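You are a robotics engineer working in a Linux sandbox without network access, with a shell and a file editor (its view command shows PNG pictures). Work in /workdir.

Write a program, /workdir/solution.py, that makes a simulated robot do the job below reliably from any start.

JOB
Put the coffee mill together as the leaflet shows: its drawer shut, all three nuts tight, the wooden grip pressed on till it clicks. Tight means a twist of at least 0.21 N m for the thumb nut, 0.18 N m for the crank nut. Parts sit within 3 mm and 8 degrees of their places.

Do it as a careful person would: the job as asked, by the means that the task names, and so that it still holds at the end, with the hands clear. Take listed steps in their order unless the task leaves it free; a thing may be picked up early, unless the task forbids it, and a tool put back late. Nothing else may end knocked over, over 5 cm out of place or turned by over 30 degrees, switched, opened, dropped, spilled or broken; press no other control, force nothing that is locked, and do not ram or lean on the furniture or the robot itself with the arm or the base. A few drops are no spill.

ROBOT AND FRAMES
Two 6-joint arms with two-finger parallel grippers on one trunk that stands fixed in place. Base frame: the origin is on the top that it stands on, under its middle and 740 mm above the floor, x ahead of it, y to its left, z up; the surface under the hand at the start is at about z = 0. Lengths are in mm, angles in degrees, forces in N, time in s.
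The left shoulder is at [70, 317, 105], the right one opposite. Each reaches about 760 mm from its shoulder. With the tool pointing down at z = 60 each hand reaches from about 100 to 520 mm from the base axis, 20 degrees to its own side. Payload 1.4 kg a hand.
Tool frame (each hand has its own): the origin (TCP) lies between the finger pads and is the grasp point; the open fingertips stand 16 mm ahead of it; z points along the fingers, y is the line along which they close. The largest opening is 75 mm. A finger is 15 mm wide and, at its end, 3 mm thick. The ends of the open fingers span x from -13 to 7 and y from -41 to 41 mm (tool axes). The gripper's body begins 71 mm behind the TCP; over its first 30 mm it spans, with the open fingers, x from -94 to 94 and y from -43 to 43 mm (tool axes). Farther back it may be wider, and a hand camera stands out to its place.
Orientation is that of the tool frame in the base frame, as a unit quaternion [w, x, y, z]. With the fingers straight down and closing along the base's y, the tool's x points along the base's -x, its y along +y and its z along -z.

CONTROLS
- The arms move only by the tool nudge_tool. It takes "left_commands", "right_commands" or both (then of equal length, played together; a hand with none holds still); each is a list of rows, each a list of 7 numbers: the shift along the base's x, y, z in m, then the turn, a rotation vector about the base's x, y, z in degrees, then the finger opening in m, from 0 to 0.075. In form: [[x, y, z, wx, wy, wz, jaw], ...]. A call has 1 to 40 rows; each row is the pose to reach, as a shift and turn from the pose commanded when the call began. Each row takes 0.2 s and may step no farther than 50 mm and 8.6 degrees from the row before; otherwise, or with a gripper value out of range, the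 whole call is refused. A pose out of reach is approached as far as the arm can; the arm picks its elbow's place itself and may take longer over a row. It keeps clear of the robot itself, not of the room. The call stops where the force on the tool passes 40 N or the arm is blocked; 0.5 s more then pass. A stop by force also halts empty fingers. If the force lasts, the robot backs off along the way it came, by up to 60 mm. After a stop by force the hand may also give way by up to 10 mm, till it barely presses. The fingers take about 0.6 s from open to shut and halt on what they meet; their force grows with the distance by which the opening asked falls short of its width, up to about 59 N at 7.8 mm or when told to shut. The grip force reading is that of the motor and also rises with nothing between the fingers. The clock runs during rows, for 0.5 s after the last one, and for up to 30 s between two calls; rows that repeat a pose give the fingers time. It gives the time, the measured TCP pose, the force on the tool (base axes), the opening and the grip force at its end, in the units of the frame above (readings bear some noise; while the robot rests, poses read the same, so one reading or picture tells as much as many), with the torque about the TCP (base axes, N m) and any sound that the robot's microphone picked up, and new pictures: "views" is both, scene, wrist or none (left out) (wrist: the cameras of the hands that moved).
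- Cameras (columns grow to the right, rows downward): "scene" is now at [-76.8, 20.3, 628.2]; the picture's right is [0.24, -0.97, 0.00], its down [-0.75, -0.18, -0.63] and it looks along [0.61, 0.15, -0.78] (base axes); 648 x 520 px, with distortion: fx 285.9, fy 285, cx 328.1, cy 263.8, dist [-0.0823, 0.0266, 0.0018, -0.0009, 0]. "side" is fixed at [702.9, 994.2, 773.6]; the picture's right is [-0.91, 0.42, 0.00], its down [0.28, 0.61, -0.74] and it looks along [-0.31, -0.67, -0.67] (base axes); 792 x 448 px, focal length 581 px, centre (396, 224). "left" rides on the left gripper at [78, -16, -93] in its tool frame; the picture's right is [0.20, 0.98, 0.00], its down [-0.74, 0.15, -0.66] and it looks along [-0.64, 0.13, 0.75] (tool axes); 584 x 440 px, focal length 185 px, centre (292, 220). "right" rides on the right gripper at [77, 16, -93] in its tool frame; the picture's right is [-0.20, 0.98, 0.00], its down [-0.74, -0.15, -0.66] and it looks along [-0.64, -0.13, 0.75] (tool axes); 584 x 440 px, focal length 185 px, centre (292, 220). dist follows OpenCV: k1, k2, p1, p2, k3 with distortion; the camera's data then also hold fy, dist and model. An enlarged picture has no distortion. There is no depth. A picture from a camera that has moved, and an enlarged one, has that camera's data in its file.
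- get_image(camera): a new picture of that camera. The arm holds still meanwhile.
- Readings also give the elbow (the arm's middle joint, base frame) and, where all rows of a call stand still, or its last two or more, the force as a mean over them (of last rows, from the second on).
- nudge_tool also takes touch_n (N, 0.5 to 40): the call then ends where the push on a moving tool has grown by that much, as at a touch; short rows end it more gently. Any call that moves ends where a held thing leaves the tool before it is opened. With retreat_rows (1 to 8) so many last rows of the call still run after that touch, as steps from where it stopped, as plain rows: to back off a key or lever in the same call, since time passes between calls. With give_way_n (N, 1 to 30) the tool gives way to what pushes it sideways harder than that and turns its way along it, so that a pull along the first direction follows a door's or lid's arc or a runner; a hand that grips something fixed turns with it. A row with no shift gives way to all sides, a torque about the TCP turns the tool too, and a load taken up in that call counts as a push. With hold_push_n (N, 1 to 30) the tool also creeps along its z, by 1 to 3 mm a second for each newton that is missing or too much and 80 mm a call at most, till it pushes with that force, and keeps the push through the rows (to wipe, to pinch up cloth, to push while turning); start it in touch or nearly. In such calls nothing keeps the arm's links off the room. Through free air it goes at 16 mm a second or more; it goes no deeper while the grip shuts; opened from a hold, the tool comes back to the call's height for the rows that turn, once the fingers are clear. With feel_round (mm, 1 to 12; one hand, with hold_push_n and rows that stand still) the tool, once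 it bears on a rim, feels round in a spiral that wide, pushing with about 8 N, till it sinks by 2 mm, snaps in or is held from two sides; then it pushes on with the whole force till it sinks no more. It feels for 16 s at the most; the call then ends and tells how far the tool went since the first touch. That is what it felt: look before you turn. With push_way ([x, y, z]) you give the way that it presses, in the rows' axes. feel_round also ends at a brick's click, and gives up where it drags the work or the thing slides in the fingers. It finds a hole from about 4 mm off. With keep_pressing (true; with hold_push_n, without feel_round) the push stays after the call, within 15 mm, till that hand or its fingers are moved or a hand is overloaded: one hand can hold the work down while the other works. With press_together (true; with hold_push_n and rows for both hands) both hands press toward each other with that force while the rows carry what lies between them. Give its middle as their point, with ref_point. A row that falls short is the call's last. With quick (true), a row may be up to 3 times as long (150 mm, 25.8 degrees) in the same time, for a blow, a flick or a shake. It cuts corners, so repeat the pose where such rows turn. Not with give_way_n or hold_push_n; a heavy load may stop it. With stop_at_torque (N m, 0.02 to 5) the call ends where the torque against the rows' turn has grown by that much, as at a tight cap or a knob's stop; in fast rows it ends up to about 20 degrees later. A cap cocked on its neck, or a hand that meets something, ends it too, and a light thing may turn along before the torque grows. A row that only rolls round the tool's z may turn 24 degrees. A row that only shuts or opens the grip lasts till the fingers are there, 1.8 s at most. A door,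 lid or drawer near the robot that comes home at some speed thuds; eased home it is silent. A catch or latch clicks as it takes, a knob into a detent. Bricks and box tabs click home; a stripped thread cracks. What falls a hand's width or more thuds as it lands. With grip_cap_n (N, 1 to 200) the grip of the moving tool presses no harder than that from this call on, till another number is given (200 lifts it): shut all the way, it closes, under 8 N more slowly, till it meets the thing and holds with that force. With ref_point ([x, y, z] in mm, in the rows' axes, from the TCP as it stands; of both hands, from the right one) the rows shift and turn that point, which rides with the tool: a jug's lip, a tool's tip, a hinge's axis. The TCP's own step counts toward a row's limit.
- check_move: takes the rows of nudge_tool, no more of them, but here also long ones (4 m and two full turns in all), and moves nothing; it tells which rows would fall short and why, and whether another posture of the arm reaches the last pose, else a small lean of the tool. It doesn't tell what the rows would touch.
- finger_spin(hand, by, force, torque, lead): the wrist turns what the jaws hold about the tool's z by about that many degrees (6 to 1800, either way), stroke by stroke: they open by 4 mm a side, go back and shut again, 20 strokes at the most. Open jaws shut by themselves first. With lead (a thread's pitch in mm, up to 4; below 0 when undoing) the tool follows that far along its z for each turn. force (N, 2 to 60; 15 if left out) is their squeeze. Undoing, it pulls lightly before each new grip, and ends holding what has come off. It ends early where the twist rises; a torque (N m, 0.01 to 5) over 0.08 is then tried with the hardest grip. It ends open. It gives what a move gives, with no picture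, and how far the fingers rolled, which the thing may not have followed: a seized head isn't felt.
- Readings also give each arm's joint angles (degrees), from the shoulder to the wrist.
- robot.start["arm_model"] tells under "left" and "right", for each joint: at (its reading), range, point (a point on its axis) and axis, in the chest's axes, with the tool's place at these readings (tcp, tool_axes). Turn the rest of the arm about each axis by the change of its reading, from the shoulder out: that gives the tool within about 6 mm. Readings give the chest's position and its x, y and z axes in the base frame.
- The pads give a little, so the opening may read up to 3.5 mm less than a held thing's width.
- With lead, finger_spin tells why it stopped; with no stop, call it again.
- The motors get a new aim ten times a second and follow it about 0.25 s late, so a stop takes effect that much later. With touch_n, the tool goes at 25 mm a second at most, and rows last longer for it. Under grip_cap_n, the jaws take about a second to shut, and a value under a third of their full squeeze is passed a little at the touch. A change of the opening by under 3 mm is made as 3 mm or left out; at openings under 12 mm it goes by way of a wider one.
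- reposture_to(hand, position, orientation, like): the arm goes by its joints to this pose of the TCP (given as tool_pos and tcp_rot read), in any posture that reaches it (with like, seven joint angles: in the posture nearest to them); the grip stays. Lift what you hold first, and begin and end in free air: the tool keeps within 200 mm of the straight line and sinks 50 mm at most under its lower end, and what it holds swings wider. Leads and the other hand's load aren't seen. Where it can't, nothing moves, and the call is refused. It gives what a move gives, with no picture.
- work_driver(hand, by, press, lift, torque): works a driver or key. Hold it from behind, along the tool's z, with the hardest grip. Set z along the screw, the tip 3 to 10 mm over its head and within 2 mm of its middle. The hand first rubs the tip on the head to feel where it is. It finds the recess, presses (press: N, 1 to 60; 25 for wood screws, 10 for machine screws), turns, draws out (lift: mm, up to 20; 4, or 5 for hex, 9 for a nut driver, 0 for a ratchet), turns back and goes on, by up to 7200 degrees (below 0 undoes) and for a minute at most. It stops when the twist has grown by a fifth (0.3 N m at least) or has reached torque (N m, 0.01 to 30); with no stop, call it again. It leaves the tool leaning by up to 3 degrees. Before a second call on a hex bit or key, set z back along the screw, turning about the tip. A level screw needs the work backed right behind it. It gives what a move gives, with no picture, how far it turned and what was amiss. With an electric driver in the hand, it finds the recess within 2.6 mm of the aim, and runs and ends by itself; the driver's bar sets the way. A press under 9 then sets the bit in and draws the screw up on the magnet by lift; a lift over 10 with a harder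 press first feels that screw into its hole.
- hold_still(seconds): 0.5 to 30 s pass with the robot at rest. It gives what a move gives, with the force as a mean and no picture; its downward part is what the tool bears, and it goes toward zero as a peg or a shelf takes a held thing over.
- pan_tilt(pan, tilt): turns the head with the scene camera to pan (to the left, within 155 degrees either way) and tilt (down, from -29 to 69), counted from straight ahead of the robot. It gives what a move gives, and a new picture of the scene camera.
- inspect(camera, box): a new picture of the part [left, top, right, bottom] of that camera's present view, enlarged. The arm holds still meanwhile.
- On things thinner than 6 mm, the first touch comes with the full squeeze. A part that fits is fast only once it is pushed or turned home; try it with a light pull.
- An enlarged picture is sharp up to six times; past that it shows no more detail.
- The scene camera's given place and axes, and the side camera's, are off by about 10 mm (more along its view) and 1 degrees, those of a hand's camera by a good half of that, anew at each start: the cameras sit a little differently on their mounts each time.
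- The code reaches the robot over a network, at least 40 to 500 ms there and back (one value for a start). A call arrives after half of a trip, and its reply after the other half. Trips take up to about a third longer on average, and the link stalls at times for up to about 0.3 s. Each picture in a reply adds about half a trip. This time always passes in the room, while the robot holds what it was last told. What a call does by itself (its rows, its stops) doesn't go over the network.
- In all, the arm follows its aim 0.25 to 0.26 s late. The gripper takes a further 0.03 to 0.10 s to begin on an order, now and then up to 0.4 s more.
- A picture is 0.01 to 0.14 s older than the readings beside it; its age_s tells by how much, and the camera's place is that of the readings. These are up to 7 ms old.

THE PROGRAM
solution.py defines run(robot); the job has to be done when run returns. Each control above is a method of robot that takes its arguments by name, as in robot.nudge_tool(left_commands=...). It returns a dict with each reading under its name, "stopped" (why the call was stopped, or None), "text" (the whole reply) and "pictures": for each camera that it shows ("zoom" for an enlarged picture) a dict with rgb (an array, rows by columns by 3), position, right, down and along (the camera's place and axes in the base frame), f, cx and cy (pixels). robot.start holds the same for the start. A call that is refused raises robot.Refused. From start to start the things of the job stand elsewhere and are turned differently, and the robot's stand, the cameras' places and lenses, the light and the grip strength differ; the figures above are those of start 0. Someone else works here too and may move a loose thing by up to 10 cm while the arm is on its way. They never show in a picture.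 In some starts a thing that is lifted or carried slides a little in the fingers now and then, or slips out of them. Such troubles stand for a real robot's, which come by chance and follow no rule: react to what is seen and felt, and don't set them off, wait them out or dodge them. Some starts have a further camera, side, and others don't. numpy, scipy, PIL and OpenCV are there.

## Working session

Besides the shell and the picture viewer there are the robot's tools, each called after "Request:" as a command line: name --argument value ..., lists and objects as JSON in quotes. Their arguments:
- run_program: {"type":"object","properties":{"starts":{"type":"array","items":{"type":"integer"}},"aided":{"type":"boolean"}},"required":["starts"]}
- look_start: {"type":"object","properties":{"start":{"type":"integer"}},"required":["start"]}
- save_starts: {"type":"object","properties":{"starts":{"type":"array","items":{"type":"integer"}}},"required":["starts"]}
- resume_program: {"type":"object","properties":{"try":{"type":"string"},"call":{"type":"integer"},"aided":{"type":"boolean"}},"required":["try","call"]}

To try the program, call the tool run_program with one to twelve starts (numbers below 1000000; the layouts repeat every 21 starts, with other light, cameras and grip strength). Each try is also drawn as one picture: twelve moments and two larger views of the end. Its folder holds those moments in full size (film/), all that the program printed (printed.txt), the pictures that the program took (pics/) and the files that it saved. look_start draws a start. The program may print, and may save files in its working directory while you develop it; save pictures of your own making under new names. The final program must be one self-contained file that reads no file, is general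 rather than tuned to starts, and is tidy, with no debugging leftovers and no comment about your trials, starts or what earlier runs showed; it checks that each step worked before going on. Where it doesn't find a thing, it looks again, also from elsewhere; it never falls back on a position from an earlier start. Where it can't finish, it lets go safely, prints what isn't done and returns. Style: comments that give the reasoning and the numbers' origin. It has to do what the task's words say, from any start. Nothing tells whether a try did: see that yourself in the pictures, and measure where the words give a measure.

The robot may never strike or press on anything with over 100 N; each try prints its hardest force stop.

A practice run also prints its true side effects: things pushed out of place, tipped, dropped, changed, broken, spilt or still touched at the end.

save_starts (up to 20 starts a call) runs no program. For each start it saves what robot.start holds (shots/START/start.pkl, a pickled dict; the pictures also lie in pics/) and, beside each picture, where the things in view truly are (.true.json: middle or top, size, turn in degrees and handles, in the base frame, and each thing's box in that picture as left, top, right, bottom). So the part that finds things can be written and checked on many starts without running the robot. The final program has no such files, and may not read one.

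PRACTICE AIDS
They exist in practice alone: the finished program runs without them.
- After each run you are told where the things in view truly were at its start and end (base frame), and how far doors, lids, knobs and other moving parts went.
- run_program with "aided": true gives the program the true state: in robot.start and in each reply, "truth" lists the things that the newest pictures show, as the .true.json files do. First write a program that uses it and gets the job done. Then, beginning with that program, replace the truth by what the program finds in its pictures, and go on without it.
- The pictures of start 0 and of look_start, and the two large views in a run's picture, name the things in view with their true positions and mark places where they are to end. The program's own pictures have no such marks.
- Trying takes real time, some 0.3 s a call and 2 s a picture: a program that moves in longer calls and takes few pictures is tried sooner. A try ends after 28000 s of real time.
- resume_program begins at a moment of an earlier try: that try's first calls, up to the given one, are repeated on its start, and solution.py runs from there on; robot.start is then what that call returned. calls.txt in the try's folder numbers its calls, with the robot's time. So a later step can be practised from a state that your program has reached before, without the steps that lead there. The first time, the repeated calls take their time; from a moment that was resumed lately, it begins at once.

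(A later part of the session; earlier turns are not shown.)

```bash
cd /workdir && ls src && wc -l src/*.py && cat tmp/t7.py
```

```text
a_geom.py
b_mesh.py
c_parts.py
d_vision.py
d_wcolour.py
e_bearings.py
f_room.py
g_rig.py
h_bench.py
i_survey.py
j_grasps.py
k_plan.py
l_hands.py
m_mill.py
x_basic.py
x_dev.py
   189 src/a_geom.py
    98 src/b_mesh.py
   158 src/c_parts.py
   299 src/d_vision.py
   175 src/d_wcolour.py
   133 src/e_bearings.py
   247 src/f_room.py
   197 src/g_rig.py
   273 src/h_bench.py
   377 src/i_survey.py
   217 src/j_grasps.py
   345 src/k_plan.py
   286 src/l_hands.py
   515 src/m_mill.py
    59 src/x_basic.py
   130 src/x_dev.py
  3698 total
"""fetch one part from a given place, dry"""
from tmp.sim import *
import tmp.sim as S, builtins
def trial(k,kind,xy=None,seed=0,T=None):
    S.OUT.clear(); b=Fake(k); b.survey(); t0=time.process_time(); rng=np.random.default_rng(seed)
    if seed:
        for s in SIDES: b.bearings.x[b.bearings.ARM[s]:][:6]=rng.normal(0,1,6)*(.4,.6,.6,1.5,1.5,2)
    t=b.the(kind)
    if xy is not None: t.lying=shifted(t.lying,np.r_[vec(*xy)-t.middle[:2],0])
    p=t.middle[:2].round()
    try: b.insist(b.fetch,kind,lambda:b.fitting_ways(kind,b.bearings.case())); r='OK'
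    except Trouble as e: r='FAILED %s'%e
    txt=[o.strip() for o in S.OUT]; builtins.print(k,kind.name,p,r,'cpu %.0f'%(time.process_time()-t0),'troubles',sum('TROUBLE' in o for o in txt),[o[:75] for o in txt if 'TROUBLE' not in o][:5],flush=True)
if __name__=='__main__':
    for seed in range(5): trial(*((10,WASHER) if sys.argv[1]=='a' else (1,CONE)),seed=seed)
```

```bash
cd /workdir && cat src/k_plan.py
```

```text
# --------------------------------------------------------------------------------------
# Planning: which arm, which grasp, from which side; and what has to make way first.
# --------------------------------------------------------------------------------------

class Way:
    """One way to do something. `goal` is the pose of the thing to which the grasp applies;
    `balls` is the room that the arm needs, and `blockers` are the loose things in it. The tool's
    pose at the work is `tool`; the `tight` poses lie so near the robot that they may be barred."""

    def __init__(self, side, grasp, goal, score, balls, blockers, tool=None, tight=()):
        self.side, self.grasp, self.goal, self.tool, self.tight = side, grasp, goal, tool, list(tight)
        self.score, self.balls, self.blockers = score, balls, blockers
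        self.extra = self.helper = self.turn = None


def ranked(ways):
    return sorted(filter(None, ways), key=lambda way: -way.score)


def best(ways):
    return next(iter(ranked(ways)), None)


class Judge:
    """Rates runs of tool poses. Fixed things rule a run out; loose ones only cost, since they can be moved.
    `mill` stands for the case and its parts, when the question is about another place or stage."""

    def __init__(self, bench, skip=(), mill=None):
        things = [thing for thing in bench.things if thing not in skip and not thing.holder]
        fixed = [thing.blocks() for thing in things if not thing.loose and (mill is None or thing.seat is None and thing.kind is not CASE)]
        self.rooms = {side: Room(side, bench.bearings, fixed + (mill or []), None, bench.surroundings()) for side in SIDES}
        loose = [(thing, block) for thing in things if thing.loose for block in thing.blocks()]
        self.shunned = bench.shunned
        self.owners, self.blocks = [thing for thing, _ in loose], np.reshape([block for _, block in loose], (-1, 9))

    def in_the_way(self, balls):
        """The loose things within 5 mm of these balls, and the clearance of the rest."""
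        near = np.nonzero(blocks_near(self.blocks, balls))[0]
        gaps = gaps_to(self.blocks[near], balls).min(0)
        return list(dict.fromkeys(self.owners[k] for k in near[gaps < 5])), gaps[gaps >= 5].min(initial=99)

    def rate(self, side, grasp, goal, poses, gap=None, load=None, margin=2):
        """The way through these poses, or None. A load counts at the first of them."""
        joints = []
        for T in poses:
            q = solve_arm(side, T)
            if q is None or (q < JOINT_LOW + 1).any() or (q > JOINT_HIGH - 1).any():
                return None
            joints.append(q)
        cost = grasp.cost + sum(cost for name, P, cost in self.shunned if name == side and any(
            norm(P[:3, 3] - T[:3, 3]) < 25 and apart(P, T)[1] < 10 for T in poses))
        if cost == math.inf:
            return None
        room, swept, clear = self.rooms[side], [], 12.0
        for q in joints:
            swept.append(room.balls(q, grasp.opening if gap is None else gap, None if swept else load))
            gaps = room.gaps(q, swept[-1])
            # The fingers have to come close; only the rest of the arm earns by its clearance.
            clear = min(clear, gaps[:FINGERS.start].min(), gaps[FINGERS.stop:].min())
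            if clear < margin or gaps[FINGERS].min() < -0.5:
                return None
        crowding, leeway = [room.crowding(balls) for balls in swept], min(map(room.leeway, joints, swept))
        swept, joints = np.vstack(swept), np.array(joints)
        blockers, rest = self.in_the_way(swept)
        spare = min((joints - JOINT_LOW).min(), (JOINT_HIGH - joints).min(), 20)
        cost += 0.15 * max(crowding) + 1.5 * max(10 - leeway, 0) + 20 * len(blockers)
        score = min(clear, rest) + 0.4 * spare - 0.03 * np.abs(joints[0, 4:]).sum() - cost
        return Way(side, grasp, goal, score, swept, blockers, poses[0], itertools.compress(poses, crowding))

    def picks(self, kind, T, side, grasp):
        """The ways to take a thing at T with this arm and grasp, best first."""
        if norm(T[:2, 3] - ARM_FOOT[side][:2]) > 860:
            return []
        ways = []
        for turn in likes(kind, T):
            tool = T @ turn @ grasp.tool
            poses = [tool, backed_off(tool, 40)] + [shifted(tool, 40 * Z)] * (kind is SPINDLE)
            ways.append(self.rate(side, grasp, T @ turn, poses))
        return ranked(ways)


def longest_arc(ways):
    """The longest unbroken run among ways that go once round, 10 degrees apart; 120 degrees are enough."""
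    runs = [list(itertools.takewhile(bool, (ways + ways)[k:k + 13])) for k in range(len(ways))]
    return max(runs, key=lambda run: (len(run), sum(way.score for way in run)))


class Planner(Survey):
    def fitting_ways(self, kind, C, seats=None, crank=0.0):
        """For each arm and grasp, the best way to put a part on."""
        fitting, judge = FITTINGS[kind], Judge(self, mill=mill_blocks(C, kind, crank))
        seats = seats or [seat_of(kind, crank) @ turn for turn in likes(kind)]
        heights = [fitting.hover - fitting.seat, fitting.gates[-1] - fitting.seat, fitting.release - fitting.seat]
        return ranked(best(judge.rate(side, grasp, seat, [shifted(C @ seat @ grasp.tool, h * Z) for h in heights], grasp.width + 10) for seat in seats)
                      for side in SIDES for grasp in GRASPS[kind])

    def facings(self, kind, C, side, grasp, judge, stud=0.0):
        """The ways to hold a nut, from all sides in the order in which it is turned."""
        fitting = FITTINGS[kind]
        seats = [seat_of(kind, stud=stud) @ flat(0, 0, -turn) for turn in range(0, 360, 10)]
        return [judge.rate(side, grasp, seat, [shifted(C @ seat @ grasp.tool, h * Z) for h in (0, fitting.release - fitting.seat + 4)], grasp.width + 10)
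                for seat in seats]

    def stroke_way(self, kind, C, judge, arc):
        """The way to put a nut on in the middle of an arc and to turn it through that; `extra` is its span."""
        if len(arc) < 5:
            return None
        span, grasp, fitting = 10 * (len(arc) - 1), arc[0].grasp, FITTINGS[kind]
        goal = arc[0].goal @ flat(0, 0, -span / 2)
        way = judge.rate(arc[0].side, grasp, goal, [shifted(C @ goal @ grasp.tool, (fitting.hover - fitting.seat) * Z)], grasp.width + 10)
        if way:
            way.extra, way.score = span, np.mean([each.score for each in arc]) + span / 6
            way.tool, way.tight = arc[len(arc) // 2].tool, way.tight + arc[0].tight + arc[-1].tight
            way.balls = np.vstack([way.balls] + [each.balls for each in arc[::2]])
            way.blockers = judge.in_the_way(way.balls)[0]
        return way

    def thumb_nut_ways(self, C, stud):
        judge = Judge(self, mill=mill_blocks(C, THUMB_NUT))
        return ranked(self.stroke_way(THUMB_NUT, C, judge, longest_arc(self.facings(THUMB_NUT, C, side, grasp, judge, stud)))
                      for side in SIDES for grasp in GRASPS[THUMB_NUT])

    def crank_grasp_ways(self, C, crank, grasps, before):
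        """Ways to come at the crank's pin or grip along the fingers."""
        judge, P = Judge(self, mill=mill_blocks(C, before, crank)), C @ seat_of(CRANK, crank)
        return ranked(judge.rate(side, grasp, P, [P @ grasp.tool, P @ grasp.tool @ pose((0, 0, -40))], max(grasp.opening, 34))
                      for side in SIDES for grasp in grasps)

    def crank_nut_ways(self, C, crank):
        """The spindle would turn along, so the other hand has to hold the crank's pin: that is each way's `helper`."""
        judge, helpers, ways = Judge(self, mill=mill_blocks(C, CRANK_NUT, crank)), self.crank_grasp_ways(C, crank, PIN_GRASPS, CRANK_NUT), []
        for side, grasp in itertools.product(SIDES, GRASPS[CRANK_NUT][4:]):
            around = self.facings(CRANK_NUT, C, side, grasp, judge)
            arcs = [(longest_arc([way if way and least_gap(way.balls[::3], helper.balls[::2]) > 22 else None for way in around]), helper)
                    for helper in helpers if helper.side != side and any(around)]
            for arc, helper in sorted(arcs, key=lambda pair: -3 * len(pair[0]) - pair[1].score)[:2]:
                way = self.stroke_way(CRANK_NUT, C, judge, arc)
                if way:
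                    way.helper, way.score = helper, way.score + helper.score / 2
                    ways.append(way)
        return ranked(ways)

    def grip_ways(self, C, crank):
        """The ways to put the grip on its pin; none unless it can be squeezed home there as well."""
        return self.crank_grasp_ways(C, crank, SQUEEZES, None) and self.fitting_ways(GRIP, C, crank=crank)

    def drawer_ways(self, C):
        """The drawer is set on the plinth and pushed in till `extra` mm are left and the fingers near the case."""
        judge, ways = Judge(self, [self.the(DRAWER)], mill_blocks(C, DRAWER)), []
        for side, grasp in itertools.product(SIDES, GRASPS[DRAWER]):
            load = balls_of(DRAWER)
            load[:, :3] = apply(inv(grasp.tool), load[:, :3])
            for left in (34, 48, 60, 72):
                start, end = (C @ DRAWER_SEAT @ pose((0, -out, 0)) @ grasp.tool for out in (104, left))
                way = judge.rate(side, grasp, DRAWER_SEAT, [shifted(start, 4 * Z), shifted(start, 30 * Z), end, backed_off(end, 35)], grasp.width + 10, load)
                if way:
                    way.extra, way.score = left, way.score - left / 12
                    ways.append(way)
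                    break
        return ranked(ways)

    def shutting_ways(self, C, left):
        built = self.the(BURR).seat is not None
        judge = Judge(self, [self.the(DRAWER)], None if built else mill_blocks(C, DRAWER))
        ends = [C @ DRAWER_SEAT @ pose((0, -out, 0)) for out in (left + 6, 0)]
        return ranked(judge.rate(side, grasp, DRAWER_SEAT, [T for end in ends for T in (end @ grasp.tool, backed_off(end @ grasp.tool, 35))])
                      for side in SIDES for grasp in DRAWER_SHUTS)

    def suits_drawer(self, C):
        return bool(self.shutting_ways(C, 72) and self.drawer_ways(C))

    def crank_span(self, C, crank):
        """By how much a stroke could turn the crank nut with the crank pointing that way; 0 unless the grip can follow."""
        return max((way.extra for way in self.grip_ways(C, crank) and self.crank_nut_ways(C, crank)), default=0)

    def suits_mill(self, C, span, cranks):
        """Whether every later step could be done with the case at C, the nuts turned by `span`
        degrees a stroke, and the crank pointing one of these ways."""
        spindle = self.the(SPINDLE)
        judge = Judge(self, [spindle])
        return (all(any(way.extra >= span for way in self.thumb_nut_ways(C, stud)) for stud in (-STUD_OUT, STUD_OUT))
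                and any(self.crank_span(C, crank) >= span for crank in cranks)
                and any(judge.picks(SPINDLE, spindle.T, way.side, way.grasp) for way in self.fitting_ways(SPINDLE, C))
                and all(self.fitting_ways(kind, C) for kind in (BURR, WASHER, HOPPER, LOCK_RING)))

    def case_move(self, suits):
        """The least troublesome slide of the case to a place that suits, or None."""
        C, judge = self.bearings.case(), Judge(self, mill=[])
        # Its outline with the drawer's knob, as balls that stand 12 mm out for the slide's wandering.
        rim = np.array([(x, y, 22) for x in np.linspace(-68, 68, 8) for y in np.linspace(-75, 54, 8) if abs(x) > 60 or not -70 < y < 50])
        fixed = np.vstack([judge.rooms["left"].solids, judge.rooms["left"].column, *self.surroundings()])
        options = []
        for dx, dy, turn in itertools.product(range(-210, 211, 35), range(-280, 281, 35), range(-150, 151, 25)):
            goal = flat(C[0, 3] + dx, C[1, 3] + dy, yaw_of(C) + turn)
            near, far = sorted(norm(goal[:2, 3] - foot[:2]) for foot in ARM_FOOT.values())
            if 230 < near < 440 and far < 740 and (dx or dy or turn):
                steps = [between(C, goal, share) for share in np.linspace(0, 1, 2 + int(math.hypot(dx, dy) / 30 + abs(turn) / 15))]
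                balls = np.c_[np.vstack([apply(T, rim) for T in steps[1:]]), np.full(len(rim) * (len(steps) - 1), 22.0)]
                if gaps_to(fixed, balls).min() > 0 and self.on_table(balls[:, :3]).min() > 30:
                    # A stud behind the hopper is hard to get at, so they should stand side by side as the arm sees them.
                    askew = abs(unit(min((goal[:3, 3] - foot for foot in ARM_FOOT.values()), key=norm)) @ goal[:3, 0])
                    # The farther hand has to reach the crank, which is hard if that points outward.
                    outward = max(abs(goal[1, 3]) - 100, 0) * (goal[1, 3] * goal[1, 0] > 0)
                    cost = (math.hypot(dx, dy) / 12 + abs(turn) / 8 + abs(near - 340) / 8 + 12 * askew + outward / 4
                            + 8 * len(judge.in_the_way(balls)[0]))
                    options.append((cost, steps, balls))
        refused = []
        for _, steps, balls in sorted(options, key=lambda option: option[0]):
            goal = steps[-1]
            if any(distance < 40 and angle < 20 for distance, angle in (apart(goal, T) for T in refused)):
                continue
            way = best(judge.rate(side, grasp, goal, [T @ grasp.tool for T in steps] + [shifted(T @ grasp.tool, 35 * Z) for T in (C, goal)])
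                       for side in SIDES for grasp in CASE_GRASPS)
            if way and suits(goal):
                way.balls = np.vstack([way.balls, balls])
                way.blockers = judge.in_the_way(way.balls)[0]
                return way
            refused += [goal] * bool(way)
            if len(refused) > 30:
                break
        return None

    def spots(self, thing, keep_out, sides):
        """Free places on the table, the handiest for these arms first."""
        radius = max(thing.kind.radius, thing.kind.height / 2 + 4)
        cells = np.array([(x, y, 10, radius) for x in range(-60, 700, 25) for y in range(-800, 801, 25)], float)
        cells = cells[self.on_table(cells) > radius + 35]
        blocks = [other.blocks() for other in self.things if other is not thing and not other.holder]
        blocks += [placed_blocks(POLE, np.eye(4)), *self.surroundings()] + [placed_blocks(FOOT, flat(*foot[:2])) for foot in ARM_FOOT.values()]
        free = gaps_to(np.vstack(blocks), cells).min(1)
        if keep_out is not None:
            low = keep_out[keep_out[:, 2] - keep_out[:, 3] < thing.kind.height + 15]
            gaps = np.linalg.norm(cells[:, None, :2] - low[:, :2], axis=2) - low[:, 3]
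            free = np.minimum(free, gaps.min(1, initial=999) - radius + 8)
        reaches = np.array([np.linalg.norm(cells[:, :2] - ARM_FOOT[side][:2], axis=1) for side in sides])
        cost = (np.maximum(np.abs(reaches - 370) - 70, 0).sum(0) + 0.15 * np.linalg.norm(cells[:, :2] - thing.middle[:2], axis=1) - 2 * np.minimum(free, 60)
                + 2 * np.maximum(170 - np.linalg.norm(cells[:, :2] - self.the(CASE).middle[:2], axis=1), 0))
        taken = []
        for k in np.argsort(cost):
            if free[k] > 20 and reaches.max(0)[k] < 660 and all(norm(cells[k, :2] - before) > 45 for before in taken):
                taken.append(cells[k, :2])
                yield cells[k, :2]

    def put_aside_way(self, thing, holds, wanted=(), keep_out=None):
        """How to put a thing down so that one of the wanted ways can take it from there. `holds` are the
        ways in which it can be picked up now. Gives the hold and the put, or None."""
        kind, judge, found = thing.kind, Judge(self, [thing]), []
        puts = {hold: set_down(kind, hold.grasp) for hold in holds}

        def worth(T, sides):
            """Of the best way to go on from where it comes to rest; if that is on its side, it has to be righted next."""
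            number = kind.stance(T)
            takes = [(way.side, way.grasp, way.score) for way in wanted] if number == 0 else [
                (side, grasp, 0) for side in sides for grasp in righting_grasps(kind, number) if kind.tips(grasp.put)[0] < kind.tips(T)[0] - 20]
            return max((pick.score + score for side, grasp, score in takes for pick in judge.picks(kind, T, side, grasp)[:1]
                        if not pick.blockers), default=None)

        for sides in dict.fromkeys(frozenset([hold.side] + [way.side for way in wanted[:1]]) for hold in holds):
            feasible = 0
            for spot in itertools.islice(self.spots(thing, keep_out, sides), 40):
                onward, count = {}, len(found)
                for hold, yaw in itertools.product([hold for hold in holds if hold.side in sides], ROUND):
                    T = flat(*spot, yaw) @ puts[hold]
                    put = judge.rate(hold.side, hold.grasp, T, [T @ hold.grasp.tool, backed_off(T @ hold.grasp.tool, 40)])
                    if put and not put.blockers:
                        T = landing(kind, T)
                        key = kind.stance(T), round(heading(T[:3, 2])) if on_its_side(T) else round(yaw_of(T)) % (kind.period or 1)
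                        if key not in onward:
                            onward[key] = worth(T, sides) if wanted else 0
                        if onward[key] is not None:
                            found.append((hold.score + put.score + onward[key] - feasible, hold, put))
                feasible += len(found) > count
                if feasible == 4:
                    break
        return max(found, key=lambda option: option[0])[1:] if found else None

    def rake_way(self, thing):
        """With the hand rolled over, the camera no longer limits the lean and the arm reaches some 40 mm
        farther. A corner of the shut fingers then drops into a hole and draws the thing in by `extra`."""
        judge, ways = Judge(self, [thing]), []
        for side, (hole, radius), roll, lean, short in itertools.product(SIDES, HOOKS.get(thing.kind, ()), (-55, 55, -65, 65, -80, 80), range(40, 73), (0, 1.5, 3)):
            hole = apply(thing.T, hole)
            if norm(hole - ARM_FOOT[side]) < 600:
                continue
            outward = unit((hole - ARM_FOOT[side]) * (1, 1, 0))
            R = tool_rot(heading(outward), lean) @ rz(roll)
            corner = min(TIP_CORNERS @ R.T, key=lambda point: point[2])
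            tool = pose(hole + (max(9 - radius, -radius / 3) - short) * outward - 0.4 * radius * Z - corner, R)
            lane = np.array([(*(thing.middle - share * outward)[:2], 10, thing.kind.radius) for share in (15, 30)])
            way = judge.rate(side, Grasp(0, inv(thing.T) @ tool, lean / 2 + 4 * short + 3 * (abs(roll) < 60), 0), thing.T, [tool, backed_off(tool, 30), shifted(tool, -35 * outward)], margin=0)
            if way:
                way.extra, way.balls = -35 * outward, np.vstack([way.balls, lane])
                way.blockers = judge.in_the_way(way.balls)[0]
                ways.append(way)
        return best(ways)

    def push_way(self, thing):
        """A thing that lies too near the robot or the leaflet to be gripped is pushed out by `extra`.
        The shut fingertips meet it at its foot, so that it doesn't tip; the hand may stand any way."""
        judge, own, ways = Judge(self, [thing]), thing.blocks(), []
        fixed, hand = np.vstack([judge.rooms["left"].solids, judge.rooms["left"].column]), hand_balls(0, vec(78, 0, -93))
        for direction in map(along, range(0, 360, 20)):
            lane = np.array([(*(thing.middle + share * direction)[:2], 14, 0) for share in range(-100, 46)])
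            rooms, start = gaps_to(fixed, lane[100:]).min(1), lane[:100][gaps_to(own, lane[:100] * (1, 1, 0.3, 1)).min(1) > 9][-1]
            if rooms[-1] < rooms[0] + 6 or rooms.min() < rooms[0] - 2 or self.on_table(lane[-1]) < 40:
                continue
            for facing, lean, roll in itertools.product(range(0, 360, 30), (10, 30, 50, 65), (0, 90, 180, 270)):
                R = tool_rot(facing, lean) @ rz(roll)
                tool = pose(vec(*start[:2], 3) - R @ FINGER_TIP * (1, 1, 0) - (TIP_CORNERS @ R[2]).min() * Z, R)
                balls = np.vstack([np.c_[apply(T, hand[:, :3]), hand[:, 3]] for T in (tool, shifted(tool, 8 * Z), backed_off(tool, 20))])
                gaps, touching = (gaps_to(own, placed).min(1) for placed in (balls, balls[:len(hand)] + (*7 * direction, 0)))
                if gaps.min() < 2 or (balls[:len(hand)][touching < 0, 2] > 12).any():
                    continue
                for side in SIDES:
                    way = judge.rate(side, Grasp(0, inv(thing.T) @ tool, 0, 0), thing.T,
                                     [tool, backed_off(tool, 30), shifted(tool, 45 * direction), backed_off(shifted(tool, 45 * direction), 30)])
                    if way:
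                        way.extra, way.balls = 45 * direction, np.vstack([way.balls, lane[115::15] + (0, 0, 0, thing.kind.radius)])
                        way.blockers = judge.in_the_way(way.balls)[0]
                        way.score += (rooms[-1] - rooms[0]) / 3
                        ways.append(way)
        return best(ways)

    def swing_way(self, crank, turn, grasps, before):
        """The hold that takes the crank farthest through a turn; `extra` is the tool's poses on the way."""
        C, ways = self.bearings.case(), []
        marks = np.linspace(0, turn, math.ceil(abs(turn) / 12) + 1)[1:]
        judges = [Judge(self, mill=mill_blocks(C, before, crank + mark)) for mark in marks]
        for start, share in itertools.product(self.crank_grasp_ways(C, crank, grasps, before)[:40], (0, 0.7)):
            way = Way(start.side, start.grasp, start.goal, start.score, start.balls, [], start.tool, start.tight)
            way.extra = []
            for mark, judge in zip(marks, judges):
                # The pin turns between the pads, so the hand needn't turn all the way with the crank.
                P = C @ seat_of(CRANK, crank + mark)
                tool = turned(P @ start.grasp.tool, (share - 1) * mark * Z, apply(P, (CRANK_THROW, 0, 0)))
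                step = judge.rate(start.side, start.grasp, P, [tool, tool @ pose((0, 0, -30))], 40)
                if not step or step.blockers:
                    break
                way.extra.append(tool)
                way.tight += step.tight[:1]
                way.score, way.balls, way.turn = way.score + 10, np.vstack([way.balls, step.balls]), mark
            ways += [way] * bool(way.extra)
        return best(ways)
```

```bash
cd /workdir && cat src/l_hands.py
```

```text
# --------------------------------------------------------------------------------------
# Taking, moving and putting down.
# --------------------------------------------------------------------------------------

class Hands(Planner):
    def __init__(self, robot):
        super().__init__(robot)
        self.under_way = None

    def begin(self, way):
        """Give the way's arm, with the other one out of its way."""
        arm, self.under_way = self.arms[way.side], way
        self.park(arm.other, avoid=way.balls)
        for T in way.tight:
            if not arm.may_reach(T, way.grasp.opening):
                self.shunned.append((way.side, T, math.inf))
                raise Barred("the arm would meet the robot")
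        return arm

    def vet(self, way):
        """Find out whether a way is barred before anything is picked up for it."""
        if way.tight:
            self.begin(way)

    def settle(self, arm, T, within=0.45, tries=6):
        """The joints stick and stop some 0.5 mm off, at random; nudge them till the TCP is at T."""
        for _ in range(tries):
            if norm((T[:3, 3] - arm.T[:3, 3]) * (1, 1, 0.5)) < within:
                return
            arm.trim(0.7)
            arm.play([arm.command_for(T)] * 2)

    def sink(self, arm, T, speed=25):
        """Lower the hand to T. Gives whether it got there: the joints' friction alone leaves it
        up to 1.2 mm short, and beyond that the arm bears on something with 3 N for each mm."""
        arm.line(T, speed=speed, rest=1)
        if 1.0 < arm.T[2, 3] - T[2, 3] < 2.0:
            arm.line(shifted(T, -1.5 * Z), speed=speed, rest=1)
        return arm.T[2, 3] - T[2, 3] < 1.0

    def come_in(self, arm, T, via):
        """The last of the way to a grasp, after the hand's droop has been made good."""
        arm.trim()
        barred = "would meet" in arm.line(via, T, speed=60, rest=1)["text"]
        # Friction alone leaves it up to 8 mm off, but then each nudge helps.
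        before, off = 9.0, norm(arm.T[:3, 3] - T[:3, 3])
        while 0.9 < off < before - 1:
            self.settle(arm, T, 0.9, 1)
            before, off = off, norm(arm.T[:3, 3] - T[:3, 3])
        if off > 3.5:
            arm.line(via, speed=60)
            raise Trouble("the arm would meet the robot" if barred else "the fingers meet something")

    def close_on(self, arm, grasp, what, back=None, **options):
        """The pads give, so the opening reads about a millimetre under the width."""
        arm.grip(0, **options)
        if abs(arm.gap - grasp.width + 1) > 3:
            arm.grip(grasp.opening)
            arm.line(backed_off(arm.aimed, 30) if back is None else back, speed=60)
            raise Trouble(f"the fingers missed the {what}")

    def approach(self, arm, thing, way, distance=40):
        """Come near a thing on the table and look at it. Gives the way's goal as the hand's camera has it."""
        self.travel(arm, backed_off(way.goal @ way.grasp.tool, distance), way.grasp.opening)
        before, seen = thing.T, self.sight_loose(thing, arm.side)
        if seen is None:
            self.forget(thing)
            raise Trouble(f"the {thing.kind.name} isn't where it was")
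        T = levelled(thing.kind, seen[1].T, thing.T)
        thing.lying, thing.doubt = set_like(thing.kind, T, thing.T), 3.0
        distance, angle = apart(before, thing.lying)
        if distance > 20 + thing.kind.radius / 5 or angle > 15:
            raise Trouble(f"the {thing.kind.name} has been moved")
        return T @ inv(before) @ way.goal

    def take_thing(self, thing, way):
        arm, grasp = self.begin(way), way.grasp
        seen = self.approach(arm, thing, way)
        T = seen @ grasp.tool
        self.come_in(arm, T, backed_off(T, 20))
        self.close_on(arm, grasp, thing.kind.name)
        # Closing, the pads have centred it between them.
        hold = inv(arm.T) @ seen
        arm.held, arm.grasp, thing.holder = thing, grasp, arm
        thing.tumbled, self.spindle_drawn = grasp.put is not None, self.spindle_drawn or thing.kind is SPINDLE
        arm.hold = shifted(hold, -(hold @ grasp.tool)[1, 3] * Y)
        arm.line(shifted(arm.aimed, 40 * Z) if thing.kind is SPINDLE else backed_off(arm.aimed, 32), speed=60, rest=1)
        arm.trim()
        self.check_hold(arm)

    @staticmethod
    def check_grip(arm):
        if arm.gap < arm.grasp.width - 4.5:
            raise Trouble(f"the {arm.held.kind.name} has slipped out")

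    def check_hold(self, arm):
        """See that the thing is still in the fingers, and how."""
        self.check_grip(arm)
        return self.sight_held(arm) or self.sight_held(arm, slip=3)

    def let_go(self, arm, seat=None, more=10):
        thing = arm.held
        thing.seat, thing.holder, arm.held = seat, None, None
        arm.grip(min(75, arm.grasp.width + more))

    def put_down(self, way):
        arm = self.begin(way)
        thing = arm.held
        self.travel(arm, backed_off(way.goal @ inv(arm.hold), 30))
        arm.trim()
        self.check_hold(arm)
        T = way.goal @ inv(arm.hold)
        arm.line(shifted(T, 5 * Z), speed=60)
        self.sink(arm, shifted(T, 0.5 * Z))
        thing.lying, thing.doubt = set_like(thing.kind, thing.T, landing(thing.kind, way.goal)), 3.0
        thing.tumbled |= bool(thing.kind.tips(way.goal)[0] > 1)
        self.let_go(arm, more=14)
        arm.line(backed_off(arm.aimed, 35), rest=1)
        arm.trim()
        if thing.tumbled:
            self.look_after(thing, arm)

    def look_after(self, thing, arm):
        """See where a thing has got to that was pushed, or left to tip."""
        thing.doubt = 10.0
        seen = self.sight_loose(thing, arm.side)
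        if not seen:
            self.forget(thing)
            raise Trouble(f"the {thing.kind.name} was lost from sight")
        self.lay(thing, *seen)

    def rake(self, thing, way):
        """Draw or push a thing along the table, and see how far it has come."""
        arm = self.begin(way)
        T = self.approach(arm, thing, way, 30) @ way.grasp.tool
        arm.trim()
        arm.line(shifted(T, 8 * Z), speed=40, rest=1)
        self.settle(arm, shifted(T, 8 * Z), 0.7, 3)
        arm.line(T, speed=20, rest=1)
        arm.line(shifted(T, way.extra), speed=25)
        arm.line(backed_off(shifted(T, way.extra), 30), rest=1)
        thing.lying = shifted(thing.lying, way.extra / 2)
        self.look_after(thing, arm)

    def clear(self, way, keep_out=None, depth=0):
        """Move the first loose thing out of a way."""
        if depth > 2:
            raise Trouble("too much is in the way")
        self.shift(way.blockers[0], (), way.balls if keep_out is None else np.vstack([way.balls, keep_out]), depth + 1)

    def shift(self, thing, wanted=(), keep_out=None, depth=0):
        """Make one move toward having a thing where a wanted way can take it, or else out of the way."""
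        kind, judge = thing.kind, Judge(self, [thing])

        def holds_by(grasps):
            return ranked(way for side in SIDES for grasp in grasps for way in judge.picks(kind, thing.T, side, grasp)[:1])

        holds = holds_by(righting_grasps(kind, kind.stance(thing.T)) if thing.toppled else GRASPS[kind] + SHIFTS.get(kind, []))
        way = best(holds)
        if not way and not thing.toppled:
            way = min(norm(thing.middle - foot) for foot in ARM_FOOT.values()) > 560 and self.rake_way(thing)
            holds = [] if way else holds_by(askew_grasps(kind))
        way = way or best(holds) or self.push_way(thing)
        if way is None:
            raise Trouble(f"the {kind.name} is out of reach")
        if way.blockers:
            return self.clear(way, keep_out, depth)
        if not holds:
            return self.rake(thing, way)
        # The holds that leave it least tipped come first; a few of each arm's are enough to choose from.
        grades = {hold: kind.tips(hold.grasp.put)[0] // 12 if thing.toppled else 0 for hold in holds if not hold.blockers}
        for grade in sorted(set(grades.values())):
            few = [hold for side in SIDES for hold in [hold for hold in grades if hold.side == side and grades[hold] == grade][:4]]
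            plan = self.put_aside_way(thing, few, wanted, keep_out) or self.put_aside_way(thing, few, (), keep_out)
            if plan:
                self.vet(plan[1])
                self.take_thing(thing, plan[0])
                return self.put_down(plan[1])
        raise Trouble(f"there is no room for the {kind.name}")

    def put_away(self, arm):
        """Put what the hand holds down on a free spot."""
        hold = Way(arm.side, Grasp(arm.grasp.width, inv(arm.hold)), None, 0, None, [])
        plan = self.put_aside_way(arm.held, [hold])
        if plan is None:
            raise Trouble(f"there is no room for the {arm.held.kind.name}")
        self.put_down(plan[1])

    def fetch(self, kind, find_ways):
        """Get a part into a hand such that one of the ways to put it on is open. Gives that way."""
        for _ in range(14):
            ways = find_ways()
            if not ways:
                raise Trouble(f"no hand can put the {kind.name} on")
            arm = next((arm for arm in self.arms.values() if arm.held), None)
            if arm:
                way = best(way for way in ways if way.side == arm.side and way.grasp is arm.grasp and arm.held.kind is kind)
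                if way:
                    self.begin(way)
                    return way
                self.put_away(arm)
            things = [thing for thing in self.things if thing.kind is kind and thing.seat is None]
            if ways[0].blockers and ways[0].blockers[0] not in things:
                self.clear(ways[0])
                continue
            # Putting it down and taking it anew is worth 12 points of a way's score.
            good = [way for way in ways if set(way.blockers) <= set(things) and (way.score > ways[0].score - 12 or kind is SPINDLE)]
            options = [(way.score + pick.score, thing, way, pick) for thing in things for judge in [Judge(self, [thing])]
                       for way in good for pick in judge.picks(kind, thing.T, way.side, way.grasp)[:1]]
            if options:
                _, thing, way, pick = max(options, key=lambda option: option[0])
                if not pick.blockers:
                    self.vet(way)
                    self.take_thing(thing, pick)
                    self.begin(way)
                    return way
                if thing.in_block:
                    self.clear(pick)
                    continue
            thing = min(things, key=lambda thing: norm(thing.middle - ARM_FOOT[ways[0].side]))
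            if thing.in_block:
                raise Trouble("no hand reaches both the spindle and the case")
            self.shift(thing, [way for way in good if clears_table(kind.stances[0], way.grasp)][:6] or ways[:1])
        raise Trouble(f"the {kind.name} couldn't be brought to hand")

    def slide_case(self, way):
        """The case drags with some 12 N, which bends the soft wrist by 10 degrees. So it goes by short
        steps, each aimed past its goal by most of what the joints are lagging."""
        arm, grasp = self.begin(way), way.grasp
        self.travel(arm, shifted(self.bearings.case() @ grasp.tool, 35 * Z), grasp.opening)
        self.find_case(arm.side)
        T = self.bearings.case() @ grasp.tool
        self.come_in(arm, T, shifted(T, 15 * Z))
        self.close_on(arm, grasp, CASE.name)
        hold = inv(arm.T) @ self.bearings.case()
        try:
            for _ in range(70):
                now = arm.T @ hold
                now = flat(*now[:2, 3], yaw_of(now))
                self.bearings.forget_case(now, 6, 5)
                distance, angle = apart(now, way.goal)
                if distance < 5 and angle < 3 or arm.gap < grasp.width - 6:
                    break
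                wanted = solve_arm(arm.side, between(now, way.goal, min(1, 12 / (distance + 1e-6), 5 / (angle + 1e-6))) @ inv(hold))
                aimed = solve_arm(arm.side, arm.aim)
                if wanted is None or aimed is None:
                    break
                aim = forward(arm.side, aimed + 0.9 * (wanted - arm.true_q))
                arm.play([between(arm.aim, aim, share) for share in (1 / 3, 2 / 3, 1)], pressing=True)
        finally:
            arm.line(arm.T, rest=1)
            arm.grip(grasp.opening)
            arm.line(shifted(arm.aimed, 35 * Z), rest=1)
            arm.trim()
        if not self.find_case(arm.side):
            self.park(arm)
            if not self.find_case("scene"):
                raise Trouble("the case was lost from sight")

    def next_slide(self, needs):
        """`needs` pairs what a slide should aim at with what is enough, the best pair first.
        Gives the slide to make, or None if the case may stay."""
        for aim, enough in needs:
            if enough(self.bearings.case()):
                return None
            way = self.case_move(aim) or self.case_move(enough)
            if way:
                return way
        raise Trouble("there is no place for the case at which the hands can work")

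    def place_case(self, *needs):
        for _ in range(12):
            way = self.next_slide(needs)
            if way is None:
                return
            judge = Judge(self)
            for _ in range(12):
                way.blockers = judge.in_the_way(way.balls)[0]
                if not way.blockers:
                    self.slide_case(way)
                    break
                self.clear(way)
                judge = Judge(self)
        raise Trouble("the case couldn't be brought within reach")
```

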